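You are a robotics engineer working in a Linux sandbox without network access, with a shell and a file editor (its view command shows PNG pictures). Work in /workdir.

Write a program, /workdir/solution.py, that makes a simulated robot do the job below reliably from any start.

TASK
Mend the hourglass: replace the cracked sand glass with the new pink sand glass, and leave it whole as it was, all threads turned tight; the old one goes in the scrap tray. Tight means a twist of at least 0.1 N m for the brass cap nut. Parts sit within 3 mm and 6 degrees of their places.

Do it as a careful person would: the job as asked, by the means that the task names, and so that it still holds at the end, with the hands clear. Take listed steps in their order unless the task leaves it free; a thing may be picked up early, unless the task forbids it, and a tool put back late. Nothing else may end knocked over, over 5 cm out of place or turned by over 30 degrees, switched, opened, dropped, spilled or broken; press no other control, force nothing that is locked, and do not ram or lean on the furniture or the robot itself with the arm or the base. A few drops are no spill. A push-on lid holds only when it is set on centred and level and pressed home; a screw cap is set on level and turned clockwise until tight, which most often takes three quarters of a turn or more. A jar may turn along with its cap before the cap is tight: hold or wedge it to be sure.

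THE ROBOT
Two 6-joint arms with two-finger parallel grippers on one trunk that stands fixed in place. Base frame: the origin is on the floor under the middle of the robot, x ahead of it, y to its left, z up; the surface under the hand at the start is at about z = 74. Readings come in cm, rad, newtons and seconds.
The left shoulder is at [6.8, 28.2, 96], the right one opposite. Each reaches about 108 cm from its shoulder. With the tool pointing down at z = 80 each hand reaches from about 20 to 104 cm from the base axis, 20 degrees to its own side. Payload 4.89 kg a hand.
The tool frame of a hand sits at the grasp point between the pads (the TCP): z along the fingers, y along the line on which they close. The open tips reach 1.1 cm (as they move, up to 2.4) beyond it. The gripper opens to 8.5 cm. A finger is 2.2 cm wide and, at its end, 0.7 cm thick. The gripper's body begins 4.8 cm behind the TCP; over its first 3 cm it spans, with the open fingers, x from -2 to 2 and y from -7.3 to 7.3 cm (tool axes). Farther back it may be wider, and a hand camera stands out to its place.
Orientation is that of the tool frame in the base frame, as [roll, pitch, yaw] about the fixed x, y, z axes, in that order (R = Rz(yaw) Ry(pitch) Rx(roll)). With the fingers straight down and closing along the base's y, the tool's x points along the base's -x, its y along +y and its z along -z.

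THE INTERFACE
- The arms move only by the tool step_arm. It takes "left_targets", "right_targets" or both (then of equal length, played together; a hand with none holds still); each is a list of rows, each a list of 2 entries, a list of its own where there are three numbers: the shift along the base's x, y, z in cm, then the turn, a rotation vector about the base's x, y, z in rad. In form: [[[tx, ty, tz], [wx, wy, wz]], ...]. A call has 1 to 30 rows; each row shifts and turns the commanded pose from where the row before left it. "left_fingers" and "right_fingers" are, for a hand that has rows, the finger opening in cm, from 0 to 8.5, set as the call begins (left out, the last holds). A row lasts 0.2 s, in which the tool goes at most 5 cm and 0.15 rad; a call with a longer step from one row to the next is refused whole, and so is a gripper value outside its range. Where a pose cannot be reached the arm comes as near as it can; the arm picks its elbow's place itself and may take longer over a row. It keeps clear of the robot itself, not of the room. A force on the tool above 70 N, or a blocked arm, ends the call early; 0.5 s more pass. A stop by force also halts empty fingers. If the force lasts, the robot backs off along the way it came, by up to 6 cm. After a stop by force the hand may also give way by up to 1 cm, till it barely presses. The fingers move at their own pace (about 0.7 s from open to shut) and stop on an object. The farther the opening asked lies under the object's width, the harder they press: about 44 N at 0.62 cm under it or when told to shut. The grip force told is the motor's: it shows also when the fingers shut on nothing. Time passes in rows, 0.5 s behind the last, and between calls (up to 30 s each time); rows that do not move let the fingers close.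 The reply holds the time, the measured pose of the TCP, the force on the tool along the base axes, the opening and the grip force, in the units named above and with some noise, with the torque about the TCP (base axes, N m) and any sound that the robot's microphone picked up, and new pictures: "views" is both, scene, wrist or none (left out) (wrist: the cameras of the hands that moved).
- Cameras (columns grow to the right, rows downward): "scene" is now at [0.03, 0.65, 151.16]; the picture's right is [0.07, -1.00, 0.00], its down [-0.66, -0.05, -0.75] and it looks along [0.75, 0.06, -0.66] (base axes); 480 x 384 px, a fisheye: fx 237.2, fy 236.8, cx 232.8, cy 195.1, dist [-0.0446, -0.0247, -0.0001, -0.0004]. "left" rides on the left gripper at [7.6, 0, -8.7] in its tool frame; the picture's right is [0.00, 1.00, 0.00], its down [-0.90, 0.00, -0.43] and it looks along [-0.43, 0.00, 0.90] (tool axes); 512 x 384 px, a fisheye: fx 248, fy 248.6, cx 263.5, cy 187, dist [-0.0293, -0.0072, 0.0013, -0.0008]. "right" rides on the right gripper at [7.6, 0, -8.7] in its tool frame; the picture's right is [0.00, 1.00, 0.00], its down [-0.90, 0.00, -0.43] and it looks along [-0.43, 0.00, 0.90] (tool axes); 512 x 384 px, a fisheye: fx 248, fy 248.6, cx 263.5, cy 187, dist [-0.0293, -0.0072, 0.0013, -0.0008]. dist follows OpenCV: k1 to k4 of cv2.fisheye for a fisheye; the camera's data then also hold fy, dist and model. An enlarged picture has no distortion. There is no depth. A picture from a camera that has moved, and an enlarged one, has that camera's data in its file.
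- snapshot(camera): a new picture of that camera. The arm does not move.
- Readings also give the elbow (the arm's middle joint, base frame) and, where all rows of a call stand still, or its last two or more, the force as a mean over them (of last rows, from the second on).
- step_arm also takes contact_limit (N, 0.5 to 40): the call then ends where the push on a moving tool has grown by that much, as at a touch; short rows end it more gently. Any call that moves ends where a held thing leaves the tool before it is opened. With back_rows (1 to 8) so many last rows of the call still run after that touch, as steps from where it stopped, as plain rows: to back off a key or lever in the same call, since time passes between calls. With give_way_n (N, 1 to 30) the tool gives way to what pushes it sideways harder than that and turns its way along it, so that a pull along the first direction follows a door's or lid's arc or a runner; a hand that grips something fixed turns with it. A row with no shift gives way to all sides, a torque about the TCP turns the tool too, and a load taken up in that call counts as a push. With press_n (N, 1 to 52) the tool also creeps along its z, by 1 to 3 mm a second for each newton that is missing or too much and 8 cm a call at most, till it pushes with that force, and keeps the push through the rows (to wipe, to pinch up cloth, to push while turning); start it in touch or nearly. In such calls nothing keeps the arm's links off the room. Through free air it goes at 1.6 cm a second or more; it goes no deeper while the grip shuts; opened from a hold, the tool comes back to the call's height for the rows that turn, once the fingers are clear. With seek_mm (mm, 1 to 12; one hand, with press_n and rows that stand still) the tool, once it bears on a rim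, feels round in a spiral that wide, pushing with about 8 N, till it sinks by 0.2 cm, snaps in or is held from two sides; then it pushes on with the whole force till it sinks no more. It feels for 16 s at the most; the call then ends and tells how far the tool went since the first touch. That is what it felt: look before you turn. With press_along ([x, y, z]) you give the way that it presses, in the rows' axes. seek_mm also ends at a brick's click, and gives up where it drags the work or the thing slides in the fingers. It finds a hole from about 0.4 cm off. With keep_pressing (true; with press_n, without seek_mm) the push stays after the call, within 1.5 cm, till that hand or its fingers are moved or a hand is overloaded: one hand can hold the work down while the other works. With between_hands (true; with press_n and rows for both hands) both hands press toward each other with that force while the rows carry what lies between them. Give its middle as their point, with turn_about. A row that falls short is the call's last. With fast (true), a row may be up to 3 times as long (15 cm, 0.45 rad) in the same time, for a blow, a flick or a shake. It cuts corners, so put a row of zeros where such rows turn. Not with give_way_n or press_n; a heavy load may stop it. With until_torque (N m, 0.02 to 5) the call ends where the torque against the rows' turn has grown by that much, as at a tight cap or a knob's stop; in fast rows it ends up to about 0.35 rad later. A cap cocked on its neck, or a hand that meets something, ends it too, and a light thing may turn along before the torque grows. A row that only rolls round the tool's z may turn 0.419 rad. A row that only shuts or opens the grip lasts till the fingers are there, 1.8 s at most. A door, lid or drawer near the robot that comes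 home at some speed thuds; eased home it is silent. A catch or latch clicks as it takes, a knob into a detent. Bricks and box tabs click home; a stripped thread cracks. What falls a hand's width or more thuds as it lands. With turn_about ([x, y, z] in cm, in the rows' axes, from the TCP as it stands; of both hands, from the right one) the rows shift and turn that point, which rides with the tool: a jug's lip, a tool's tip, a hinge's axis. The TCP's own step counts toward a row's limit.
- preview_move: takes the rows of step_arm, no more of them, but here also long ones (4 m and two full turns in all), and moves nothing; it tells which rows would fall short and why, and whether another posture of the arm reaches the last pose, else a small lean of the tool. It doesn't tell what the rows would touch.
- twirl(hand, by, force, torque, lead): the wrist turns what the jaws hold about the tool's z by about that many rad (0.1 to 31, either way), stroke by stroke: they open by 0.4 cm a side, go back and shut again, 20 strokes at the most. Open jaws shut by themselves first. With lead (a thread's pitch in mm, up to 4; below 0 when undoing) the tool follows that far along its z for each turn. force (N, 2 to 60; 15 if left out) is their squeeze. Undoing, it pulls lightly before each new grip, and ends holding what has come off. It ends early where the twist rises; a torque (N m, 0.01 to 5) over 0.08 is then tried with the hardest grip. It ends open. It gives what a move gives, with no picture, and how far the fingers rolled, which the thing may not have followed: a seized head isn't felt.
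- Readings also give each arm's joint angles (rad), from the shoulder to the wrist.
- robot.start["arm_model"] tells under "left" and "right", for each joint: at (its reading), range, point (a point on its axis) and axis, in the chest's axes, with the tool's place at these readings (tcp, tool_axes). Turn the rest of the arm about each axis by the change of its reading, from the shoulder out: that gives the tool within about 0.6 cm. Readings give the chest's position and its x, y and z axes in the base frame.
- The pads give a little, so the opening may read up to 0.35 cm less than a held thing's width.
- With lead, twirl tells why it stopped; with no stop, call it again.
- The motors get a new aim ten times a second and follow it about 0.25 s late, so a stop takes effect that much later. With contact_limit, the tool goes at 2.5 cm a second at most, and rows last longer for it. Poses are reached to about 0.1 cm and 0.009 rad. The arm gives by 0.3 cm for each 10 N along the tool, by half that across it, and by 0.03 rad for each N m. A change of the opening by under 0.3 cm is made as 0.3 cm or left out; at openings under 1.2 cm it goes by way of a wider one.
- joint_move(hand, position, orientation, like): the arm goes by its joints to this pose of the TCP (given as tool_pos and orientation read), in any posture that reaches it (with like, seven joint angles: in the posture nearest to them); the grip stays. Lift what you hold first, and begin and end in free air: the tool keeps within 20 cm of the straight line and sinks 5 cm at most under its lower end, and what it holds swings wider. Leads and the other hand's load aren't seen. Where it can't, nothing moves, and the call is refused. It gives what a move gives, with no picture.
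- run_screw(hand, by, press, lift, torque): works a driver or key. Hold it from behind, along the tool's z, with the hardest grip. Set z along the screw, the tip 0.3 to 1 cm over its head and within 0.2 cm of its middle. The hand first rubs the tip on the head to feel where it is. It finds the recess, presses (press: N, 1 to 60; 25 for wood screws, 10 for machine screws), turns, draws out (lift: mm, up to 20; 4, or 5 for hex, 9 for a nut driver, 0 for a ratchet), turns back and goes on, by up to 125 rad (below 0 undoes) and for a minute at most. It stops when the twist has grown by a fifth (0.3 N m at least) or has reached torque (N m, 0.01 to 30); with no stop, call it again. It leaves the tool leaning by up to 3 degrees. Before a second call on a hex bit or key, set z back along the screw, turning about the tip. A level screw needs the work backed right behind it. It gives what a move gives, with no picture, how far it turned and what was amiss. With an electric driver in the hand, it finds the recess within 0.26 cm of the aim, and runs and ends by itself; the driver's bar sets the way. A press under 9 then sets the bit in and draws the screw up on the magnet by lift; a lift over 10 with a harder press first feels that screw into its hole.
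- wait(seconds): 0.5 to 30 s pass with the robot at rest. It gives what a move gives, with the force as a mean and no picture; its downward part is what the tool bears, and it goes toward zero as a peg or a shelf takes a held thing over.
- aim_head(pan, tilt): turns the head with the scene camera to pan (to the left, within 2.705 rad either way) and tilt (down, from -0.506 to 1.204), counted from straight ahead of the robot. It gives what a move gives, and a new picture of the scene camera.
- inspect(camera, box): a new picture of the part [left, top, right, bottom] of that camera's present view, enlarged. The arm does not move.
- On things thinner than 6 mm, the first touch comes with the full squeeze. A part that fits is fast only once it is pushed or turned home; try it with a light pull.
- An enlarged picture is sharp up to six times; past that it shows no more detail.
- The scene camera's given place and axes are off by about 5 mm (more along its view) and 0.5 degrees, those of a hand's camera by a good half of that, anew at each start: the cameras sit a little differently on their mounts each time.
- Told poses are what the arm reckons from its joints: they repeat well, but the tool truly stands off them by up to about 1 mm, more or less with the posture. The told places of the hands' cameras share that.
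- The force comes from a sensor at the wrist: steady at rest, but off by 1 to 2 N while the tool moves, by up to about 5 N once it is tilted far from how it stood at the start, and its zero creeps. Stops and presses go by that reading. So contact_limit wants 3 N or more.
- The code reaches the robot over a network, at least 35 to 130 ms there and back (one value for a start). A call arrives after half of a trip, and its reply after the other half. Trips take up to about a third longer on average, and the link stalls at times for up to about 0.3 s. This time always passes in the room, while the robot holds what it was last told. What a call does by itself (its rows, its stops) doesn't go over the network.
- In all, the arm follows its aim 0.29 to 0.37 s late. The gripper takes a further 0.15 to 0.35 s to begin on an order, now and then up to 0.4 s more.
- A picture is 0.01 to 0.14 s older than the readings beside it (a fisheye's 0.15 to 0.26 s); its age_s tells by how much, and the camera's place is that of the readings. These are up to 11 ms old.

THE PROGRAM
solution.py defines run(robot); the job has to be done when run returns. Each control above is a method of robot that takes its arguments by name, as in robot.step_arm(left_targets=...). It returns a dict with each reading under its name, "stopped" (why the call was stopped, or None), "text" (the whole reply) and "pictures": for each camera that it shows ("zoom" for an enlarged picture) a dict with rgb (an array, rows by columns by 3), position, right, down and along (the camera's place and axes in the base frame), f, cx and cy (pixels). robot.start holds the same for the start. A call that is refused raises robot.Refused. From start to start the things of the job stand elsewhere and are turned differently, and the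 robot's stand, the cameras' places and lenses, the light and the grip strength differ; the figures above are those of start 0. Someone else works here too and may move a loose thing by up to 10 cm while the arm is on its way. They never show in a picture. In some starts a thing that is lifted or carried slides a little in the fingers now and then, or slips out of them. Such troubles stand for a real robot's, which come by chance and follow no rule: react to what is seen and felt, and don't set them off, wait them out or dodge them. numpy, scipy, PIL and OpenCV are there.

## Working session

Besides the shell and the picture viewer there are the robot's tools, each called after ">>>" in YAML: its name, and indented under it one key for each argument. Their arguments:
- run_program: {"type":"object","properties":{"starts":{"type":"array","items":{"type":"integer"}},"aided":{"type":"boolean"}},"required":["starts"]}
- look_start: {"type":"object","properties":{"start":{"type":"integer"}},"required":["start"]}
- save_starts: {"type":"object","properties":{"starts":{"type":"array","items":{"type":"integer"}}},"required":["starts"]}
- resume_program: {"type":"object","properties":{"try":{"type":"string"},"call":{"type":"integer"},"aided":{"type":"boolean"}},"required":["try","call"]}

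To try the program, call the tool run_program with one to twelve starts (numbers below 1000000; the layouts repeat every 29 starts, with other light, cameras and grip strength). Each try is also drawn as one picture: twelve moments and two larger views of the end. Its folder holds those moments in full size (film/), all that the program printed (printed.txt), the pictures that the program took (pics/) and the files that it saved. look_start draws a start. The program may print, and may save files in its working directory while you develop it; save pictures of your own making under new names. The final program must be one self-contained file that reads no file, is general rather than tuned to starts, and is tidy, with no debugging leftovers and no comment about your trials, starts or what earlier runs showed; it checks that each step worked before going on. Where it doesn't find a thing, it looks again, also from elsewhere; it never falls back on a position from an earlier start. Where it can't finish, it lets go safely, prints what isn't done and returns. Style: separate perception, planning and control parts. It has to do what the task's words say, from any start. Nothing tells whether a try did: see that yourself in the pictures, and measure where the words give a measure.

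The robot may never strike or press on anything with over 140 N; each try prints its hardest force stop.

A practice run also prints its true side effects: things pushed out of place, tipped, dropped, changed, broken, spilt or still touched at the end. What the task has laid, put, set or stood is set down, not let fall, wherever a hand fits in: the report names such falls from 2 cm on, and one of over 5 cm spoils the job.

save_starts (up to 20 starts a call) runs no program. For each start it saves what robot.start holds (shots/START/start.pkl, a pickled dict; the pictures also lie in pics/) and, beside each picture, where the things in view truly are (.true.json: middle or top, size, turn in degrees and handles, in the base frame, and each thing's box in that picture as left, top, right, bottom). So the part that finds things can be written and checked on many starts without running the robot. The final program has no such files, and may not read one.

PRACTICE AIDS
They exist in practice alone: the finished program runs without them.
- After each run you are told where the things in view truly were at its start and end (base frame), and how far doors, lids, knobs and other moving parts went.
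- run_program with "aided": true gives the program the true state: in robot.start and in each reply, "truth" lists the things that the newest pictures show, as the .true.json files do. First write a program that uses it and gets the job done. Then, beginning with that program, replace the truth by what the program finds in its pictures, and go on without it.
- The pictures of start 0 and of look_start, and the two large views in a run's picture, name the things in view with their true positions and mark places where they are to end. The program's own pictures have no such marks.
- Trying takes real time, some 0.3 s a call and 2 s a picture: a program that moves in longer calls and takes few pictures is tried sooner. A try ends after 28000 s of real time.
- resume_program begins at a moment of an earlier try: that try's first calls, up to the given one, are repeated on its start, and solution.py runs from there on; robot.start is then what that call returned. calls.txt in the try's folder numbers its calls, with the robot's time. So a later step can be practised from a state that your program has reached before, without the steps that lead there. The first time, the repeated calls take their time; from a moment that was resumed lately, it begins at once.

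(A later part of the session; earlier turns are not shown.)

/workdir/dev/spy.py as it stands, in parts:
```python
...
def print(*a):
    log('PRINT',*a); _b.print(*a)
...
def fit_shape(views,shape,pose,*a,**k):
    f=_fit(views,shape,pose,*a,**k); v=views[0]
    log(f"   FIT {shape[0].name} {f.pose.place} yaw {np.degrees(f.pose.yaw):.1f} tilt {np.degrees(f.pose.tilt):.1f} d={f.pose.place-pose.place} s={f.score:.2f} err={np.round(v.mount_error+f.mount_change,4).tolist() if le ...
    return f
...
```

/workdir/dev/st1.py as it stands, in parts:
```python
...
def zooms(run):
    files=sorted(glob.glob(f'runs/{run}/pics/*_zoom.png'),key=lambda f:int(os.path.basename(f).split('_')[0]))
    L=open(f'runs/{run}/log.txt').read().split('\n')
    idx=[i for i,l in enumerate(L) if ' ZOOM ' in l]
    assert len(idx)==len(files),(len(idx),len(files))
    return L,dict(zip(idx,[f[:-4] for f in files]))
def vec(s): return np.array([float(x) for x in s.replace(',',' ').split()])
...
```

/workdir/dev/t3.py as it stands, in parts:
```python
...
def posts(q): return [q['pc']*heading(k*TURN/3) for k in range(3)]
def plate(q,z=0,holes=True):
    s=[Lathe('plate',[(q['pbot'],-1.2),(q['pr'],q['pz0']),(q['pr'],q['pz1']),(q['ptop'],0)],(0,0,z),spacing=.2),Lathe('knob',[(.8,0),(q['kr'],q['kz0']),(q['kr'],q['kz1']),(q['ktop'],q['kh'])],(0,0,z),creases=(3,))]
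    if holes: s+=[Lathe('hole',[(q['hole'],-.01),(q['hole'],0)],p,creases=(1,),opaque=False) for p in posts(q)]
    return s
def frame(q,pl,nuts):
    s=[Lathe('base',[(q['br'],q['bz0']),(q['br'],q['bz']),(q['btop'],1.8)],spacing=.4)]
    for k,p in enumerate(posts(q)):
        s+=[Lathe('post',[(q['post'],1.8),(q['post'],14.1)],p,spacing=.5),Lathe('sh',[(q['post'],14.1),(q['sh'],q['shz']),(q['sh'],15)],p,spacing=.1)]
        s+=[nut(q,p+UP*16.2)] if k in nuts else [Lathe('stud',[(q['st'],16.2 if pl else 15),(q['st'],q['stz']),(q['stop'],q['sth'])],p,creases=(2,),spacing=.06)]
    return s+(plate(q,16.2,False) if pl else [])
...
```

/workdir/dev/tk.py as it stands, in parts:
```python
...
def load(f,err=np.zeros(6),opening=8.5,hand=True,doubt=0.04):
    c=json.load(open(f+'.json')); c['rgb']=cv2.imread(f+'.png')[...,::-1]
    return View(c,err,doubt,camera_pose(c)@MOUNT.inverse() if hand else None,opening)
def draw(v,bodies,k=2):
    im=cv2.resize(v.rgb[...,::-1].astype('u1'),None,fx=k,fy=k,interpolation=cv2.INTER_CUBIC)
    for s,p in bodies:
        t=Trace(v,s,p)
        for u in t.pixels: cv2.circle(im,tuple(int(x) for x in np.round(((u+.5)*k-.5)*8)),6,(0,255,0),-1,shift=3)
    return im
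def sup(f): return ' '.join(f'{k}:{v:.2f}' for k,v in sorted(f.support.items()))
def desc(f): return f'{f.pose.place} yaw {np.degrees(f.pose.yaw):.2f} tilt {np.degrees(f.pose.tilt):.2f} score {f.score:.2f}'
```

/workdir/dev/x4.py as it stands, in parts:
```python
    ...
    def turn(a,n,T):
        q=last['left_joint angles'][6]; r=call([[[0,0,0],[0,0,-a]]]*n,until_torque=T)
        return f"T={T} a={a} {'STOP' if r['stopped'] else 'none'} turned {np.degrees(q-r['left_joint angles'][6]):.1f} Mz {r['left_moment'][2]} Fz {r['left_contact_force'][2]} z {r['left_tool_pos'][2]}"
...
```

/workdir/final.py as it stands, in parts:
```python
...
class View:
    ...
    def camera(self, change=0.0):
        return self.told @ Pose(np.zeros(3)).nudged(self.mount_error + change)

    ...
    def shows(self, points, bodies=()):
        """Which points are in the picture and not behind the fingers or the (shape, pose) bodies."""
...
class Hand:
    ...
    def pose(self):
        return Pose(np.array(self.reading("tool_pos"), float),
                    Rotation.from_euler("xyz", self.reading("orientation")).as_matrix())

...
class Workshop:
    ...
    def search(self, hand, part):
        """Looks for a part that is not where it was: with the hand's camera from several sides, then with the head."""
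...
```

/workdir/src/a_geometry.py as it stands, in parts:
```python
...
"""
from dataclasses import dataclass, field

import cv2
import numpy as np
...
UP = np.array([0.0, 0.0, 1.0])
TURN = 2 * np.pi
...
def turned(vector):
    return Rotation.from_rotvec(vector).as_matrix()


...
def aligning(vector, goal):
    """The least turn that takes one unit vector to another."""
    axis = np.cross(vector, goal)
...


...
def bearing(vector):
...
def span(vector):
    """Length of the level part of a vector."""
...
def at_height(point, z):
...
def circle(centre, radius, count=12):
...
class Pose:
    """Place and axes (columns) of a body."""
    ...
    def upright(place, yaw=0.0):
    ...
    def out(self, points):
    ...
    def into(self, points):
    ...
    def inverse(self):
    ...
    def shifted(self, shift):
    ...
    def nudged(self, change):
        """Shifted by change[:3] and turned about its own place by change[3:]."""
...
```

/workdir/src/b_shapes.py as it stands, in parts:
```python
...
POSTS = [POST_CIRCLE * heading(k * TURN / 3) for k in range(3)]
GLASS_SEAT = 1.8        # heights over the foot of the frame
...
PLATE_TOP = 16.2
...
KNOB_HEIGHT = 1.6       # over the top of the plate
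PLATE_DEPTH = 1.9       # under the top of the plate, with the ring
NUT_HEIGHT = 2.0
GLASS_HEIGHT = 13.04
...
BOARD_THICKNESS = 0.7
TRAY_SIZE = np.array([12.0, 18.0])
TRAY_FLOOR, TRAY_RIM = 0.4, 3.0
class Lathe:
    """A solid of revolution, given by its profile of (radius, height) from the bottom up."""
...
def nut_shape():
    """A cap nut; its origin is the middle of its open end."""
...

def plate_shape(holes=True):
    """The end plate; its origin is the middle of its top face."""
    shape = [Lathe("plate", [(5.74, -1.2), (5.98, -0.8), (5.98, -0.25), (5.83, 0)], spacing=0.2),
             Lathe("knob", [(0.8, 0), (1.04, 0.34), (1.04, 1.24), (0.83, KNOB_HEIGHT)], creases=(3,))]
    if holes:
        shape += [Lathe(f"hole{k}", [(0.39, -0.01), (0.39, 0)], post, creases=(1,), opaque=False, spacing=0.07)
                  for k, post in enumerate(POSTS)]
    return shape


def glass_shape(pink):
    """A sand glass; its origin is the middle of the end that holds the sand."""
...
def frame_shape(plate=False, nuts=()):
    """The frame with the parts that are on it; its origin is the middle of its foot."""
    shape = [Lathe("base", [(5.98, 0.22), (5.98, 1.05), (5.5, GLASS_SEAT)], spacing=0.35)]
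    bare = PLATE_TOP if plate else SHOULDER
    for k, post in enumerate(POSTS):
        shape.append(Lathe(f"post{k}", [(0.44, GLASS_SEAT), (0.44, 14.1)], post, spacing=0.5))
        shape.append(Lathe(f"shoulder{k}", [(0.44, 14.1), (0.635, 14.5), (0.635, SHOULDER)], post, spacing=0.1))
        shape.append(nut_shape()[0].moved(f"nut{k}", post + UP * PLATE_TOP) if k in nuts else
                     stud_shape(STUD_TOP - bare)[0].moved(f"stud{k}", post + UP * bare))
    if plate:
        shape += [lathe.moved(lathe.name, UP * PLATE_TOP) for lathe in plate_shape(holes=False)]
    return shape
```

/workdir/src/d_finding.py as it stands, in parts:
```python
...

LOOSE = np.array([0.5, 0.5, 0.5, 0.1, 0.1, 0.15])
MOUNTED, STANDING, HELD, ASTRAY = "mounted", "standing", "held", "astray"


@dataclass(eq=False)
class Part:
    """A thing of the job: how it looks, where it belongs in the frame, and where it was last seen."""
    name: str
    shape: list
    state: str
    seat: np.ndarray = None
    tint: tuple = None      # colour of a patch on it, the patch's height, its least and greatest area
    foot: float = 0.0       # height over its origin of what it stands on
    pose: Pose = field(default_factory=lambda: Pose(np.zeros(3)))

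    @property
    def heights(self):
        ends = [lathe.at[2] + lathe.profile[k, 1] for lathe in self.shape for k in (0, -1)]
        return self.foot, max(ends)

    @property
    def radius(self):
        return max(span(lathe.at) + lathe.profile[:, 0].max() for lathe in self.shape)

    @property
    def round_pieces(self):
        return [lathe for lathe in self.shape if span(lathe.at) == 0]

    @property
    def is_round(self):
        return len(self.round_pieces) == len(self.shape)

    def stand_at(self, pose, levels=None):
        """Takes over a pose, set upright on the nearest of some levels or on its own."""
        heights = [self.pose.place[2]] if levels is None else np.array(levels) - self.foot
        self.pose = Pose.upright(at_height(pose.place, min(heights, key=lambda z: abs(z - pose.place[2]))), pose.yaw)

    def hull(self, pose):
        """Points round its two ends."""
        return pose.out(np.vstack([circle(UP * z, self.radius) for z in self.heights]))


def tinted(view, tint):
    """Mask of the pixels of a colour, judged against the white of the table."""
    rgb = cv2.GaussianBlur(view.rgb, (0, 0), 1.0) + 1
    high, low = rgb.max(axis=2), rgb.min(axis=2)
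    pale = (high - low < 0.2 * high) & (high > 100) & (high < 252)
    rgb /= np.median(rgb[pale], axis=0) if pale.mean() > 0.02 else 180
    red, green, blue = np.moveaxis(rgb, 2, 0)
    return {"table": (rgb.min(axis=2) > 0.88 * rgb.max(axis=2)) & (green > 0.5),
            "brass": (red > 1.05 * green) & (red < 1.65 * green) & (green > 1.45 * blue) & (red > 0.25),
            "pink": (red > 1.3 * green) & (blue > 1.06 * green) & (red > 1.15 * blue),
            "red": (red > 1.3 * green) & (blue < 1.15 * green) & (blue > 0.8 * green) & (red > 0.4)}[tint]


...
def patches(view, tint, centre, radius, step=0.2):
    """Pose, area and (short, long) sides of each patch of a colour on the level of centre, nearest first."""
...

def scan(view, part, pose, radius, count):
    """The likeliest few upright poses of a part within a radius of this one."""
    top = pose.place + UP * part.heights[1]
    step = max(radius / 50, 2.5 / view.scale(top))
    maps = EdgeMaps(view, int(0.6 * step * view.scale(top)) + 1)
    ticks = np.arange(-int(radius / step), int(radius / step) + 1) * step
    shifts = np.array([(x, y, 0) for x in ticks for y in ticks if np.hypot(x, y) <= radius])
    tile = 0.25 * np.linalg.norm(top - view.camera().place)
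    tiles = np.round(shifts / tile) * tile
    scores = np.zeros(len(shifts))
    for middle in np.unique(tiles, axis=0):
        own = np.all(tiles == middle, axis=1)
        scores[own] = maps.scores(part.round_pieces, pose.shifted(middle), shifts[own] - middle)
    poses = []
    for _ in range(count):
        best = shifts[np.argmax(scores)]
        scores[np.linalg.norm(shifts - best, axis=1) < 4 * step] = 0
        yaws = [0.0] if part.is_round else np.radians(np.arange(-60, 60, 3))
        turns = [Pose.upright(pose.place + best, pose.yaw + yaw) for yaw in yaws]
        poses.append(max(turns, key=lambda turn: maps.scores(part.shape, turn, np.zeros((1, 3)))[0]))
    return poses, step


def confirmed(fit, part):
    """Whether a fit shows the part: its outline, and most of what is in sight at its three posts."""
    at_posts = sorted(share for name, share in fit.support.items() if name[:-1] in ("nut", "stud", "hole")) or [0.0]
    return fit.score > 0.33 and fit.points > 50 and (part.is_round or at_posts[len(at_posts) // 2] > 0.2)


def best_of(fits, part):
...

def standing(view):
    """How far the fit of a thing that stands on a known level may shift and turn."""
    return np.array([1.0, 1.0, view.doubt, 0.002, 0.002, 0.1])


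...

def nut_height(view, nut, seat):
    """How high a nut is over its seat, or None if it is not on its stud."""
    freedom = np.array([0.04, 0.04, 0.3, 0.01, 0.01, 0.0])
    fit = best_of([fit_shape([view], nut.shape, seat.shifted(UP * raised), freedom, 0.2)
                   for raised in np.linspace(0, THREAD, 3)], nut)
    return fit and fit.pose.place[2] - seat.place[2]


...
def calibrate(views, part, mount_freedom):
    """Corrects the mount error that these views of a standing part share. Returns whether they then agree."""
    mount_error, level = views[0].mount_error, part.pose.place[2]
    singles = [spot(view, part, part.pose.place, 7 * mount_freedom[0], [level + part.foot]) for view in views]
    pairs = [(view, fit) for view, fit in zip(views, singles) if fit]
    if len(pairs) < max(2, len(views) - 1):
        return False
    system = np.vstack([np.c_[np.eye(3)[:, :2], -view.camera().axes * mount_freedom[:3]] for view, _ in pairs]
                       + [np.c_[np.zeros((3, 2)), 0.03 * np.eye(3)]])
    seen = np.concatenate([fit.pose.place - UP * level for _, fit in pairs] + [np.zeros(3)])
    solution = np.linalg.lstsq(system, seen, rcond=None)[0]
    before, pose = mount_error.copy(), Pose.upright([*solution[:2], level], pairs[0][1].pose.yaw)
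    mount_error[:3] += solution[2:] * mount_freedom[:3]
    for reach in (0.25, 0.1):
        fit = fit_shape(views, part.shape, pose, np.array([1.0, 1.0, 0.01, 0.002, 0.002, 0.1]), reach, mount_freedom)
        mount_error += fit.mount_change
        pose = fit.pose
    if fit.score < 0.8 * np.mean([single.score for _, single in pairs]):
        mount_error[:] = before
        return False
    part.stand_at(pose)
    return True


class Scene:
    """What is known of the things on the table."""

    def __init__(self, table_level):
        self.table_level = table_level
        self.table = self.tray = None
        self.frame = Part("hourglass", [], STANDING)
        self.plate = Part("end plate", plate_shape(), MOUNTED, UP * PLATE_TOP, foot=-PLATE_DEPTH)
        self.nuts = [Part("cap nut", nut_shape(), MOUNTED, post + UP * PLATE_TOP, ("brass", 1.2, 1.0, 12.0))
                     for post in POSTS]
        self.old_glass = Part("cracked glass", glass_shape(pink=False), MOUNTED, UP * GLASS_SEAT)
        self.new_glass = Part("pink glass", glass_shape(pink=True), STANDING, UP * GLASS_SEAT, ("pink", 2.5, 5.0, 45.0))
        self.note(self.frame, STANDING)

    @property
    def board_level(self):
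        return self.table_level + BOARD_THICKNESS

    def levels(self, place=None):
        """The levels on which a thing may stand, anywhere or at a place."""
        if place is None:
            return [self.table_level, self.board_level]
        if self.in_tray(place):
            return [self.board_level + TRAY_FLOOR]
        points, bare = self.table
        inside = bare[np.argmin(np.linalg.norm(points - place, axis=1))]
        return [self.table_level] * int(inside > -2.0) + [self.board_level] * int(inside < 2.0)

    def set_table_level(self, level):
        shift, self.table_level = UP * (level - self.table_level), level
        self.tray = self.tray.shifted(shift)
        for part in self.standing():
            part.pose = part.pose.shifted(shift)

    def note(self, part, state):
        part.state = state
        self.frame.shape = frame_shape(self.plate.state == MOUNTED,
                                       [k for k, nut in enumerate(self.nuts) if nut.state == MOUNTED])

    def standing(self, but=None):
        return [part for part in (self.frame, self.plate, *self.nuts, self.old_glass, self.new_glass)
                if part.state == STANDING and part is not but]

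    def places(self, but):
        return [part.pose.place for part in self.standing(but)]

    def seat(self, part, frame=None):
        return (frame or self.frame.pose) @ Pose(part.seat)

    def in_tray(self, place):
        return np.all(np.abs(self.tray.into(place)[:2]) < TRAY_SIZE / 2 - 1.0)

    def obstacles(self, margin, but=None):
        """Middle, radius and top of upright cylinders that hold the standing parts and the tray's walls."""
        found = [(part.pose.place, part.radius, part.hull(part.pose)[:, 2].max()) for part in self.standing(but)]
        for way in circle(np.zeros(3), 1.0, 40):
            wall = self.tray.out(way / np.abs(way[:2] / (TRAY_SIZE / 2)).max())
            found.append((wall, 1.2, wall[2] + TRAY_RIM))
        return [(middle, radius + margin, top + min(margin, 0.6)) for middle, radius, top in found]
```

View /tmp/m.png

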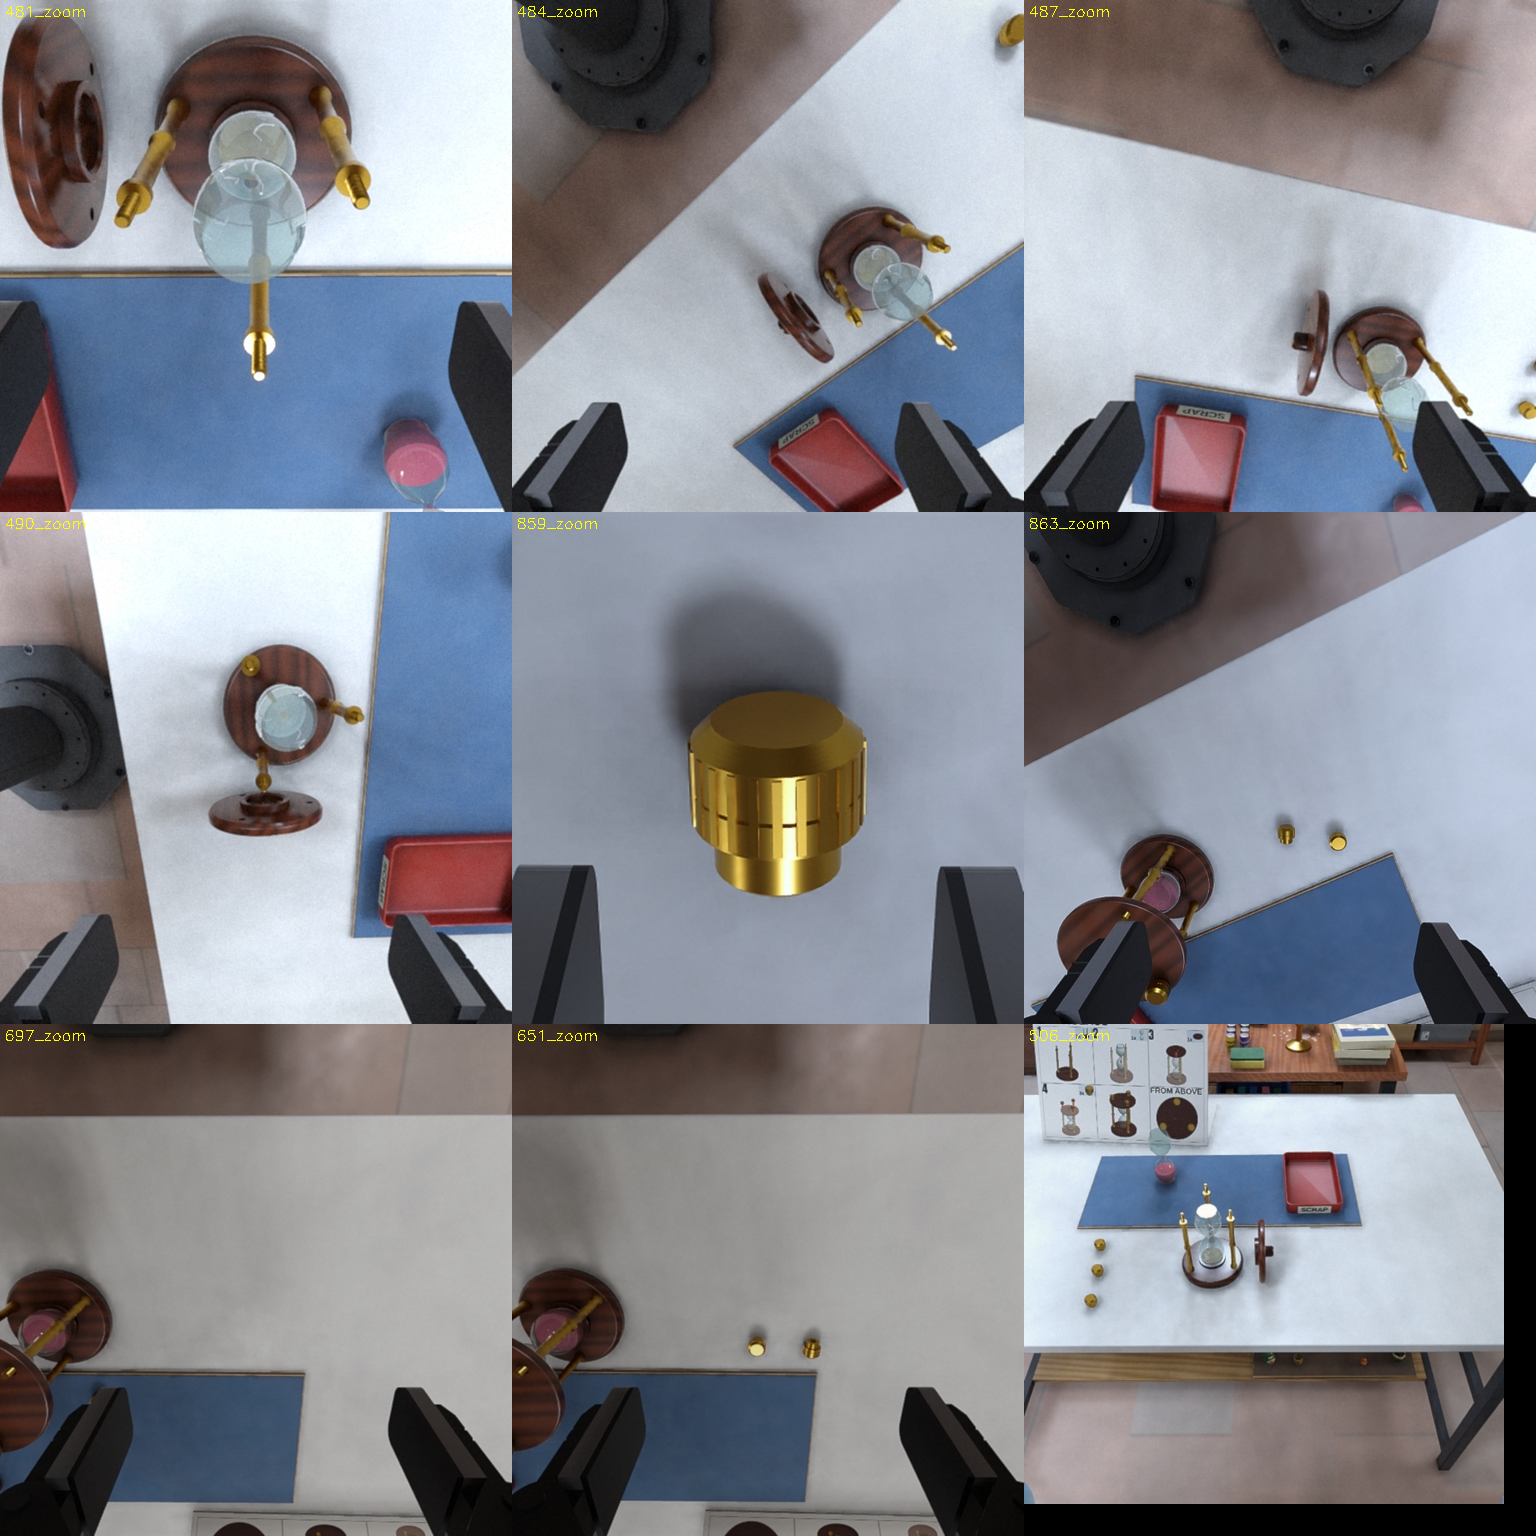

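```bash
cd /workdir && cp -r src src_v24 && python - <<'EOF'
def sub(path,a,b):
    s=open(path).read(); assert s.count(a)==1,(path,a,s.count(a)); open(path,'w').write(s.replace(a,b))
def between(path,a,b,new):
    s=open(path).read(); i=s.index(a); j=s.index(b,i); open(path,'w').write(s[:i]+new+s[j:])
sub('src/b_shapes.py','''    if holes:
        shape += [Lathe(f"hole{k}", [(0.39, -0.01), (0.39, 0)], post, creases=(1,), opaque=False, spacing=0.07)
                  for k, post in enumerate(POSTS)]
''','''    if loose:
        shape.append(Lathe("ring", [(2.6, -1.9), (2.6, -1.2)], creases=(0,), spacing=0.15))
        shape += [Lathe(f"hole{k}", [(0.39, -0.01), (0.39, 0)], post, creases=(1,), opaque=False, spacing=0.07)
                  for k, post in enumerate(POSTS)]
''')
sub('src/b_shapes.py','def plate_shape(holes=True):','def plate_shape(loose=True):')
sub('src/b_shapes.py','plate_shape(holes=False)','plate_shape(loose=False)')
sub('src/b_shapes.py','PLATE_DEPTH = 1.9       # under the top of the plate, with the ring\n','')
sub('src/b_shapes.py','Lathe("base", [(5.98, 0.22),','Lathe("base", [(5.7, 0), (5.98, 0.22),')
D='src/d_finding.py'
between(D,'LOOSE = ','def tinted','''LOOSE = np.array([0.5, 0.5, 0.5, 0.1, 0.1, 0.15])
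MOUNTED, RESTING, HELD, ASTRAY = "mounted", "resting", "held", "astray"
UPRIGHT, LYING, UPSIDE_DOWN = 0.0, np.pi / 2, np.pi       # postures: the tilt of a part's axis


def posed(posture, yaw=0.0):
    return turned(UP * yaw) @ turned([0, posture, 0])


@dataclass(eq=False)
class Part:
    """A thing of the job: how it looks, where it belongs in the frame, and where it was last seen."""
    name: str
    shape: list
    state: str
    seat: np.ndarray = None
    postures: tuple = (UPRIGHT,)
    tint: tuple = None      # colour of a patch on it, the patch's height, its least and greatest area
    pose: Pose = field(default_factory=lambda: Pose(np.zeros(3)))

    @property
    def heights(self):
        ends = [lathe.at[2] + lathe.profile[k, 1] for lathe in self.shape for k in (0, -1)]
        return min(ends), max(ends)

    @property
    def radius(self):
        return max(span(lathe.at) + lathe.profile[:, 0].max() for lathe in self.shape)

    @property
    def round_pieces(self):
        return [lathe for lathe in self.shape if span(lathe.at) == 0]

    @property
    def is_round(self):
        return len(self.round_pieces) == len(self.shape)

    @property
    def posture(self):
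        return min(self.postures, key=lambda posture: abs(posture - self.pose.tilt))

    @property
    def centre(self):
        """The point of its axis by which it is looked for and placed."""
        return UP * (self.tint[1] if self.tint else np.mean(self.heights))

    @property
    def place(self):
        return self.pose.out(self.centre)

    def depth(self, axes):
        """How far it reaches under its origin when it is turned like this."""
        down = [span(axes[:, 2]), -axes[2, 2]]
        return max((lathe.profile @ down).max() + lathe.at[2] * down[1] for lathe in self.round_pieces)

    def resting(self, place, axes):
        """Its pose when it is turned like this and rests at a place."""
        return Pose(at_height(place - axes @ self.centre, place[2] + self.depth(axes)), axes)

    def rest_at(self, pose, levels=None):
        """Takes over a pose, brought into the nearest posture, on the nearest of some levels or on its own."""
        height, self.pose, axis = self.pose.place[2], pose, pose.axes[:, 2]
        axes = aligning(axis, posed(self.posture, bearing(axis))[:, 2]) @ pose.axes
        heights = [height] if levels is None else np.array(levels) + self.depth(axes)
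        self.pose = Pose(at_height(pose.place, min(heights, key=lambda z: abs(z - pose.place[2]))), axes)

    def hull(self, pose):
        """Points round its two ends."""
        return pose.out(np.vstack([circle(UP * z, self.radius) for z in self.heights]))


''')
between(D,'def scan(','def confirmed','''def scan(view, part, place, radius, turns, count):
    """The likeliest few poses of a part that rests within a radius of a place, turned in one of these ways."""
    scale = view.scale(place + UP * part.heights[1])
    step = max(radius / 50, 2.5 / scale)
    maps = edge_maps(view, int(0.6 * step * scale) + 1)
    ticks = np.arange(-int(radius / step), int(radius / step) + 1) * step
    shifts = np.array([(x, y, 0) for x in ticks for y in ticks if np.hypot(x, y) <= radius])
    tile = 0.25 * np.linalg.norm(place + UP * part.heights[1] - view.camera().place)
    tiles = np.round(shifts / tile) * tile
    scores = np.zeros((len(shifts), len(turns)))
    for middle in np.unique(tiles, axis=0):
        own = np.all(tiles == middle, axis=1)
        for k, axes in enumerate(turns):
            scores[own, k] = maps.scores(part.round_pieces, part.resting(place + middle, axes), shifts[own] - middle)
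    poses = []
    for _ in range(count):
        best, k = np.unravel_index(np.argmax(scores), scores.shape)
        scores[np.linalg.norm(shifts - shifts[best], axis=1) < 4 * step] = 0
        spins = [0.0] if part.is_round else np.radians(np.arange(-60, 60, 3))
        spun = [part.resting(place + shifts[best], turns[k] @ turned(UP * spin)) for spin in spins]
        poses.append(max(spun, key=lambda pose: maps.scores(part.shape, pose, np.zeros((1, 3)))[0]))
    return poses, step


''')
sub(D,'''def scan(view''','''edge_maps = lru_cache(maxsize=4)(EdgeMaps)


def scan(view''')
sub('src/a_geometry.py','from dataclasses import dataclass, field\n','from dataclasses import dataclass, field\nfrom functools import lru_cache\n')
sub(D,'''    """Whether a fit shows the part: its outline, and most of what is in sight at its three posts."""''','''    """Whether a fit shows the part: its outline and, if it is upright, most of what is in sight at its three posts."""''')
sub(D,'''    return fit.score > 0.33 and fit.points > 50 and (part.is_round or at_posts[len(at_posts) // 2] > 0.2)
''','''    return (fit.score > 0.33 and fit.points > 50
            and (part.is_round or fit.pose.tilt > 1.0 or at_posts[len(at_posts) // 2] > 0.2))
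''')
between(D,'def standing(view)','def nut_height','''def resting(view):
    """How far the fit of a thing that rests on a known level may shift and turn."""
    return np.array([1.0, 1.0, view.doubt, 0.002, 0.002, 0.1])


def track(view, part):
    """The part's fit if it is still about where it was."""
    return best_of([fit_shape([view], part.shape, part.pose, resting(view), 0.35 + view.doubt)], part)


def spot(view, part, centre, radius, levels, taken=(), postures=(UPRIGHT,), freedom=None):
    """The best fit of the part on one of these levels within a radius of centre, but not at a place that is taken."""
    freedom = resting(view) if freedom is None else freedom
    fits = []
    for level in levels:
        areas = [(at_height(centre, level), radius, 3)]
        if part.tint and radius > 2.5:
            tint, height, least, most = part.tint
            areas = [(at_height(patch.place, level), 1.5, 1)
                     for patch, area, _ in patches(view, tint, at_height(centre, level + height), radius + 2)
                     if least < area < most and view.shows(patch.place[None]).all()][:6]
        for (place, reach, count), posture in product(areas, postures):
            yaws = np.arange(32) * TURN / 32 if posture == LYING else [part.pose.yaw]
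            poses, step = scan(view, part, place, reach, [posed(posture, yaw) for yaw in yaws], count)
            if posture == LYING:
                poses += [pose @ Pose(UP * sum(part.heights), posed(UPSIDE_DOWN)) for pose in poses]
            fits += [fit_shape([view], part.shape, pose, freedom, 1.5 * step + freedom[2]) for pose in poses]
    return best_of([fit for fit in fits if all(span(fit.pose.out(part.centre) - place) > 1.5 for place in taken)], part)


def fit_loose(view, part, pivot):
    """The fit of a part that may have shifted or spun from its pose, or swung about the place and y axis of a pivot."""
    fit = best_of([fit_shape([view], part.shape, part.pose, LOOSE, reach) for reach in (0.25, 0.7)], part)
    if fit and fit.score > 0.45:
        return fit
    local = pivot.inverse() @ part.pose
    starts = [pivot.nudged(np.r_[-UP * slide, pivot.axes[:, 1] * swing]) @ local
              for slide in (0.0, 0.6, 1.2) for swing in (0.0, -0.15, 0.15, -0.35, 0.35)]
    if not part.is_round:
        starts += [part.pose @ Pose.upright(np.zeros(3), spin) for spin in np.radians(np.arange(-60, 60, 8))]
    return best_of([fit_shape([view], part.shape, start, LOOSE, 0.5) for start in starts] + [fit], part)


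''')
sub('src/a_geometry.py','from functools import lru_cache\n','from functools import lru_cache\nfrom itertools import product\n')
sub(D,'[level + part.foot])','[level])')
sub(D,'    part.stand_at(pose)\n','    part.rest_at(pose)\n')
s=open(D).read(); i=s.index('class Scene:')
s=s[:i]+'''class Scene:
    """What is known of the things on the table."""

    def __init__(self, table_level):
        self.table_level = table_level
        self.table = self.tray = None
        any_way, not_on_its_head = (UPRIGHT, LYING, UPSIDE_DOWN), (UPRIGHT, LYING)
        self.frame = Part("hourglass", [], RESTING)
        self.plate = Part("end plate", plate_shape(), MOUNTED, UP * PLATE_TOP, any_way)
        self.nuts = [Part("cap nut", nut_shape(), MOUNTED, post + UP * PLATE_TOP, any_way, ("brass", 1.2, 1.0, 12.0))
                     for post in POSTS]
        self.old_glass = Part("cracked glass", glass_shape(pink=False), MOUNTED, UP * GLASS_SEAT, not_on_its_head)
        self.new_glass = Part("pink glass", glass_shape(pink=True), RESTING, UP * GLASS_SEAT, not_on_its_head,
                              ("pink", 2.5, 5.0, 45.0))
        self.note(self.frame, RESTING)

    @property
    def board_level(self):
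        return self.table_level + BOARD_THICKNESS

    @property
    def plate_level(self):
        return self.frame.pose.place[2] + PLATE_TOP

    def levels(self, place=None):
        """The levels on which a thing may rest, anywhere or under a point."""
        if place is None:
            return [self.table_level, self.board_level]
        if place[2] > self.plate_level and span(place - self.frame.place) < self.frame.radius:
            return [self.plate_level]
        if self.in_tray(place):
            return [self.board_level + TRAY_FLOOR]
        points, bare = self.table
        inside = bare[np.argmin(np.linalg.norm(points - place, axis=1))]
        return [self.table_level] * int(inside > -2.0) + [self.board_level] * int(inside < 2.0)

    def set_table_level(self, level):
        shift, self.table_level = UP * (level - self.table_level), level
        self.tray = self.tray.shifted(shift)
        for part in self.loose():
            part.pose = part.pose.shifted(shift)

    def note(self, part, state):
        part.state = state
        self.frame.shape = frame_shape(self.plate.state == MOUNTED,
                                       [k for k, nut in enumerate(self.nuts) if nut.state == MOUNTED])

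    def loose(self, but=None):
        """The parts that rest somewhere by themselves."""
        return [part for part in (self.frame, self.plate, *self.nuts, self.old_glass, self.new_glass)
                if part.state == RESTING and part is not but]

    def places(self, but):
        """Where the other parts are, so that they are not taken for this one."""
        return [part.place for part in self.loose(but)] + [
            self.seat(nut).place for nut in self.nuts if nut.state == MOUNTED and but in self.nuts]

    def seat(self, part, frame=None):
        return (frame or self.frame.pose) @ Pose(part.seat)

    def in_tray(self, place):
        return np.all(np.abs(self.tray.into(place)[:2]) < TRAY_SIZE / 2 - 1.0)

    def obstacles(self, margin, but=None):
        """Middle, radius and top of upright cylinders that hold the loose parts and the tray's walls."""
        found = []
        for part in self.loose(but):
            hull = part.hull(part.pose)
            middle, top = hull.mean(axis=0), hull[:, 2].max()
            if part is self.frame and self.plate.state == MOUNTED:
                found += [(part.pose.out(lathe.at), 1.1, top) for lathe in part.shape if lathe.name[:3] in ("nut", "kno")]
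                top = self.plate_level
            found.append((middle, max(span(point - middle) for point in hull), top))
        for way in circle(np.zeros(3), 1.0, 40):
            wall = self.tray.out(way / np.abs(way[:2] / (TRAY_SIZE / 2)).max())
            found.append((wall, 1.2, wall[2] + TRAY_RIM))
        return [(middle, radius + margin, top + 0.4 * margin) for middle, radius, top in found]
'''
open(D,'w').write(s)
EOF
cat > dev/p1.py <<'EOF'
exec(open('/workdir/dev/st1.py').read().split("if __name__")[0])
def errs(run):
    L,Z=zooms(run); err={}; out={}
    for i,l in enumerate(L):
        if ' ZOOM ' in l: cam=re.search(r"'camera': '(\w+)'",l).group(1)
        m=re.search(r'err=\[(.*?)\]',l)
        if m: err[cam]=vec(m.group(1))
    return err
if __name__=='__main__':
    sc=Scene(74.); sc.frame.pose=Pose.upright([62.3,10.5,74],np.radians(5)); sc.note(sc.plate,ASTRAY)
    for n in sc.nuts: sc.note(n,ASTRAY)
    e=errs('021_start6')['left']; ims=[]
    for k in (481,484,487,490):
        v=load(f'runs/021_start6/pics/{k}_zoom',e); v.blockers=[(sc.frame.shape,sc.frame.pose)]
        t=time.time(); f=spot(v,sc.plate,np.array([60.,0,74]),14.,[74.],(),sc.plate.postures); print(k,f and desc(f),f and f.pose.axes[:,2],f and sup(f),round(time.time()-t,1))
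        cv2.imwrite(f'/tmp/a{k}.png',draw(v,[(sc.plate.shape,f.pose)] if f else []))
EOF
python dev/p1.py; python dev/mont.py /tmp/m.png 2 /tmp/a481.png /tmp/a484.png /tmp/a487.png /tmp/a490.png; cat dev/mont.py
```

```text
481 [60.427  0.336 79.973] yaw 1.18 tilt 89.97 score 0.52 [ 0.021 -1.     0.   ] plate:0.67 ring:0.36 14.4
484 [60.372  0.374 79.976] yaw -179.00 tilt 89.99 score 0.53 [ 0.017 -1.     0.   ] knob:0.61 plate:0.71 ring:0.34 13.1
487 [60.471  0.343 79.976] yaw 1.94 tilt 90.01 score 0.46 [ 0.033 -0.999 -0.   ] hole1:0.11 hole2:0.01 knob:0.50 plate:0.61 ring:0.72 13.0
490 [60.437  0.4   79.973] yaw -178.59 tilt 89.98 score 0.56 [ 0.023 -1.     0.   ] plate:0.70 ring:0.40 12.9
import sys,numpy as np,cv2
out=sys.argv[1]; cols=int(sys.argv[2]); fs=sys.argv[3:]
ims=[]
for f in fs:
    im=cv2.imread(f); c=np.zeros((512,512,3),np.uint8)
    s=min(512/im.shape[0],512/im.shape[1],1)
    if s<1: im=cv2.resize(im,None,fx=s,fy=s,interpolation=cv2.INTER_AREA)
    c[:im.shape[0],:im.shape[1]]=im; cv2.putText(c,f.split('/')[-1][:-4],(4,16),0,0.5,(0,255,255),1); ims.append(c)
while len(ims)%cols: ims.append(ims[0]*0)
cv2.imwrite(out,np.vstack([np.hstack(ims[i:i+cols]) for i in range(0,len(ims),cols)]))
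```

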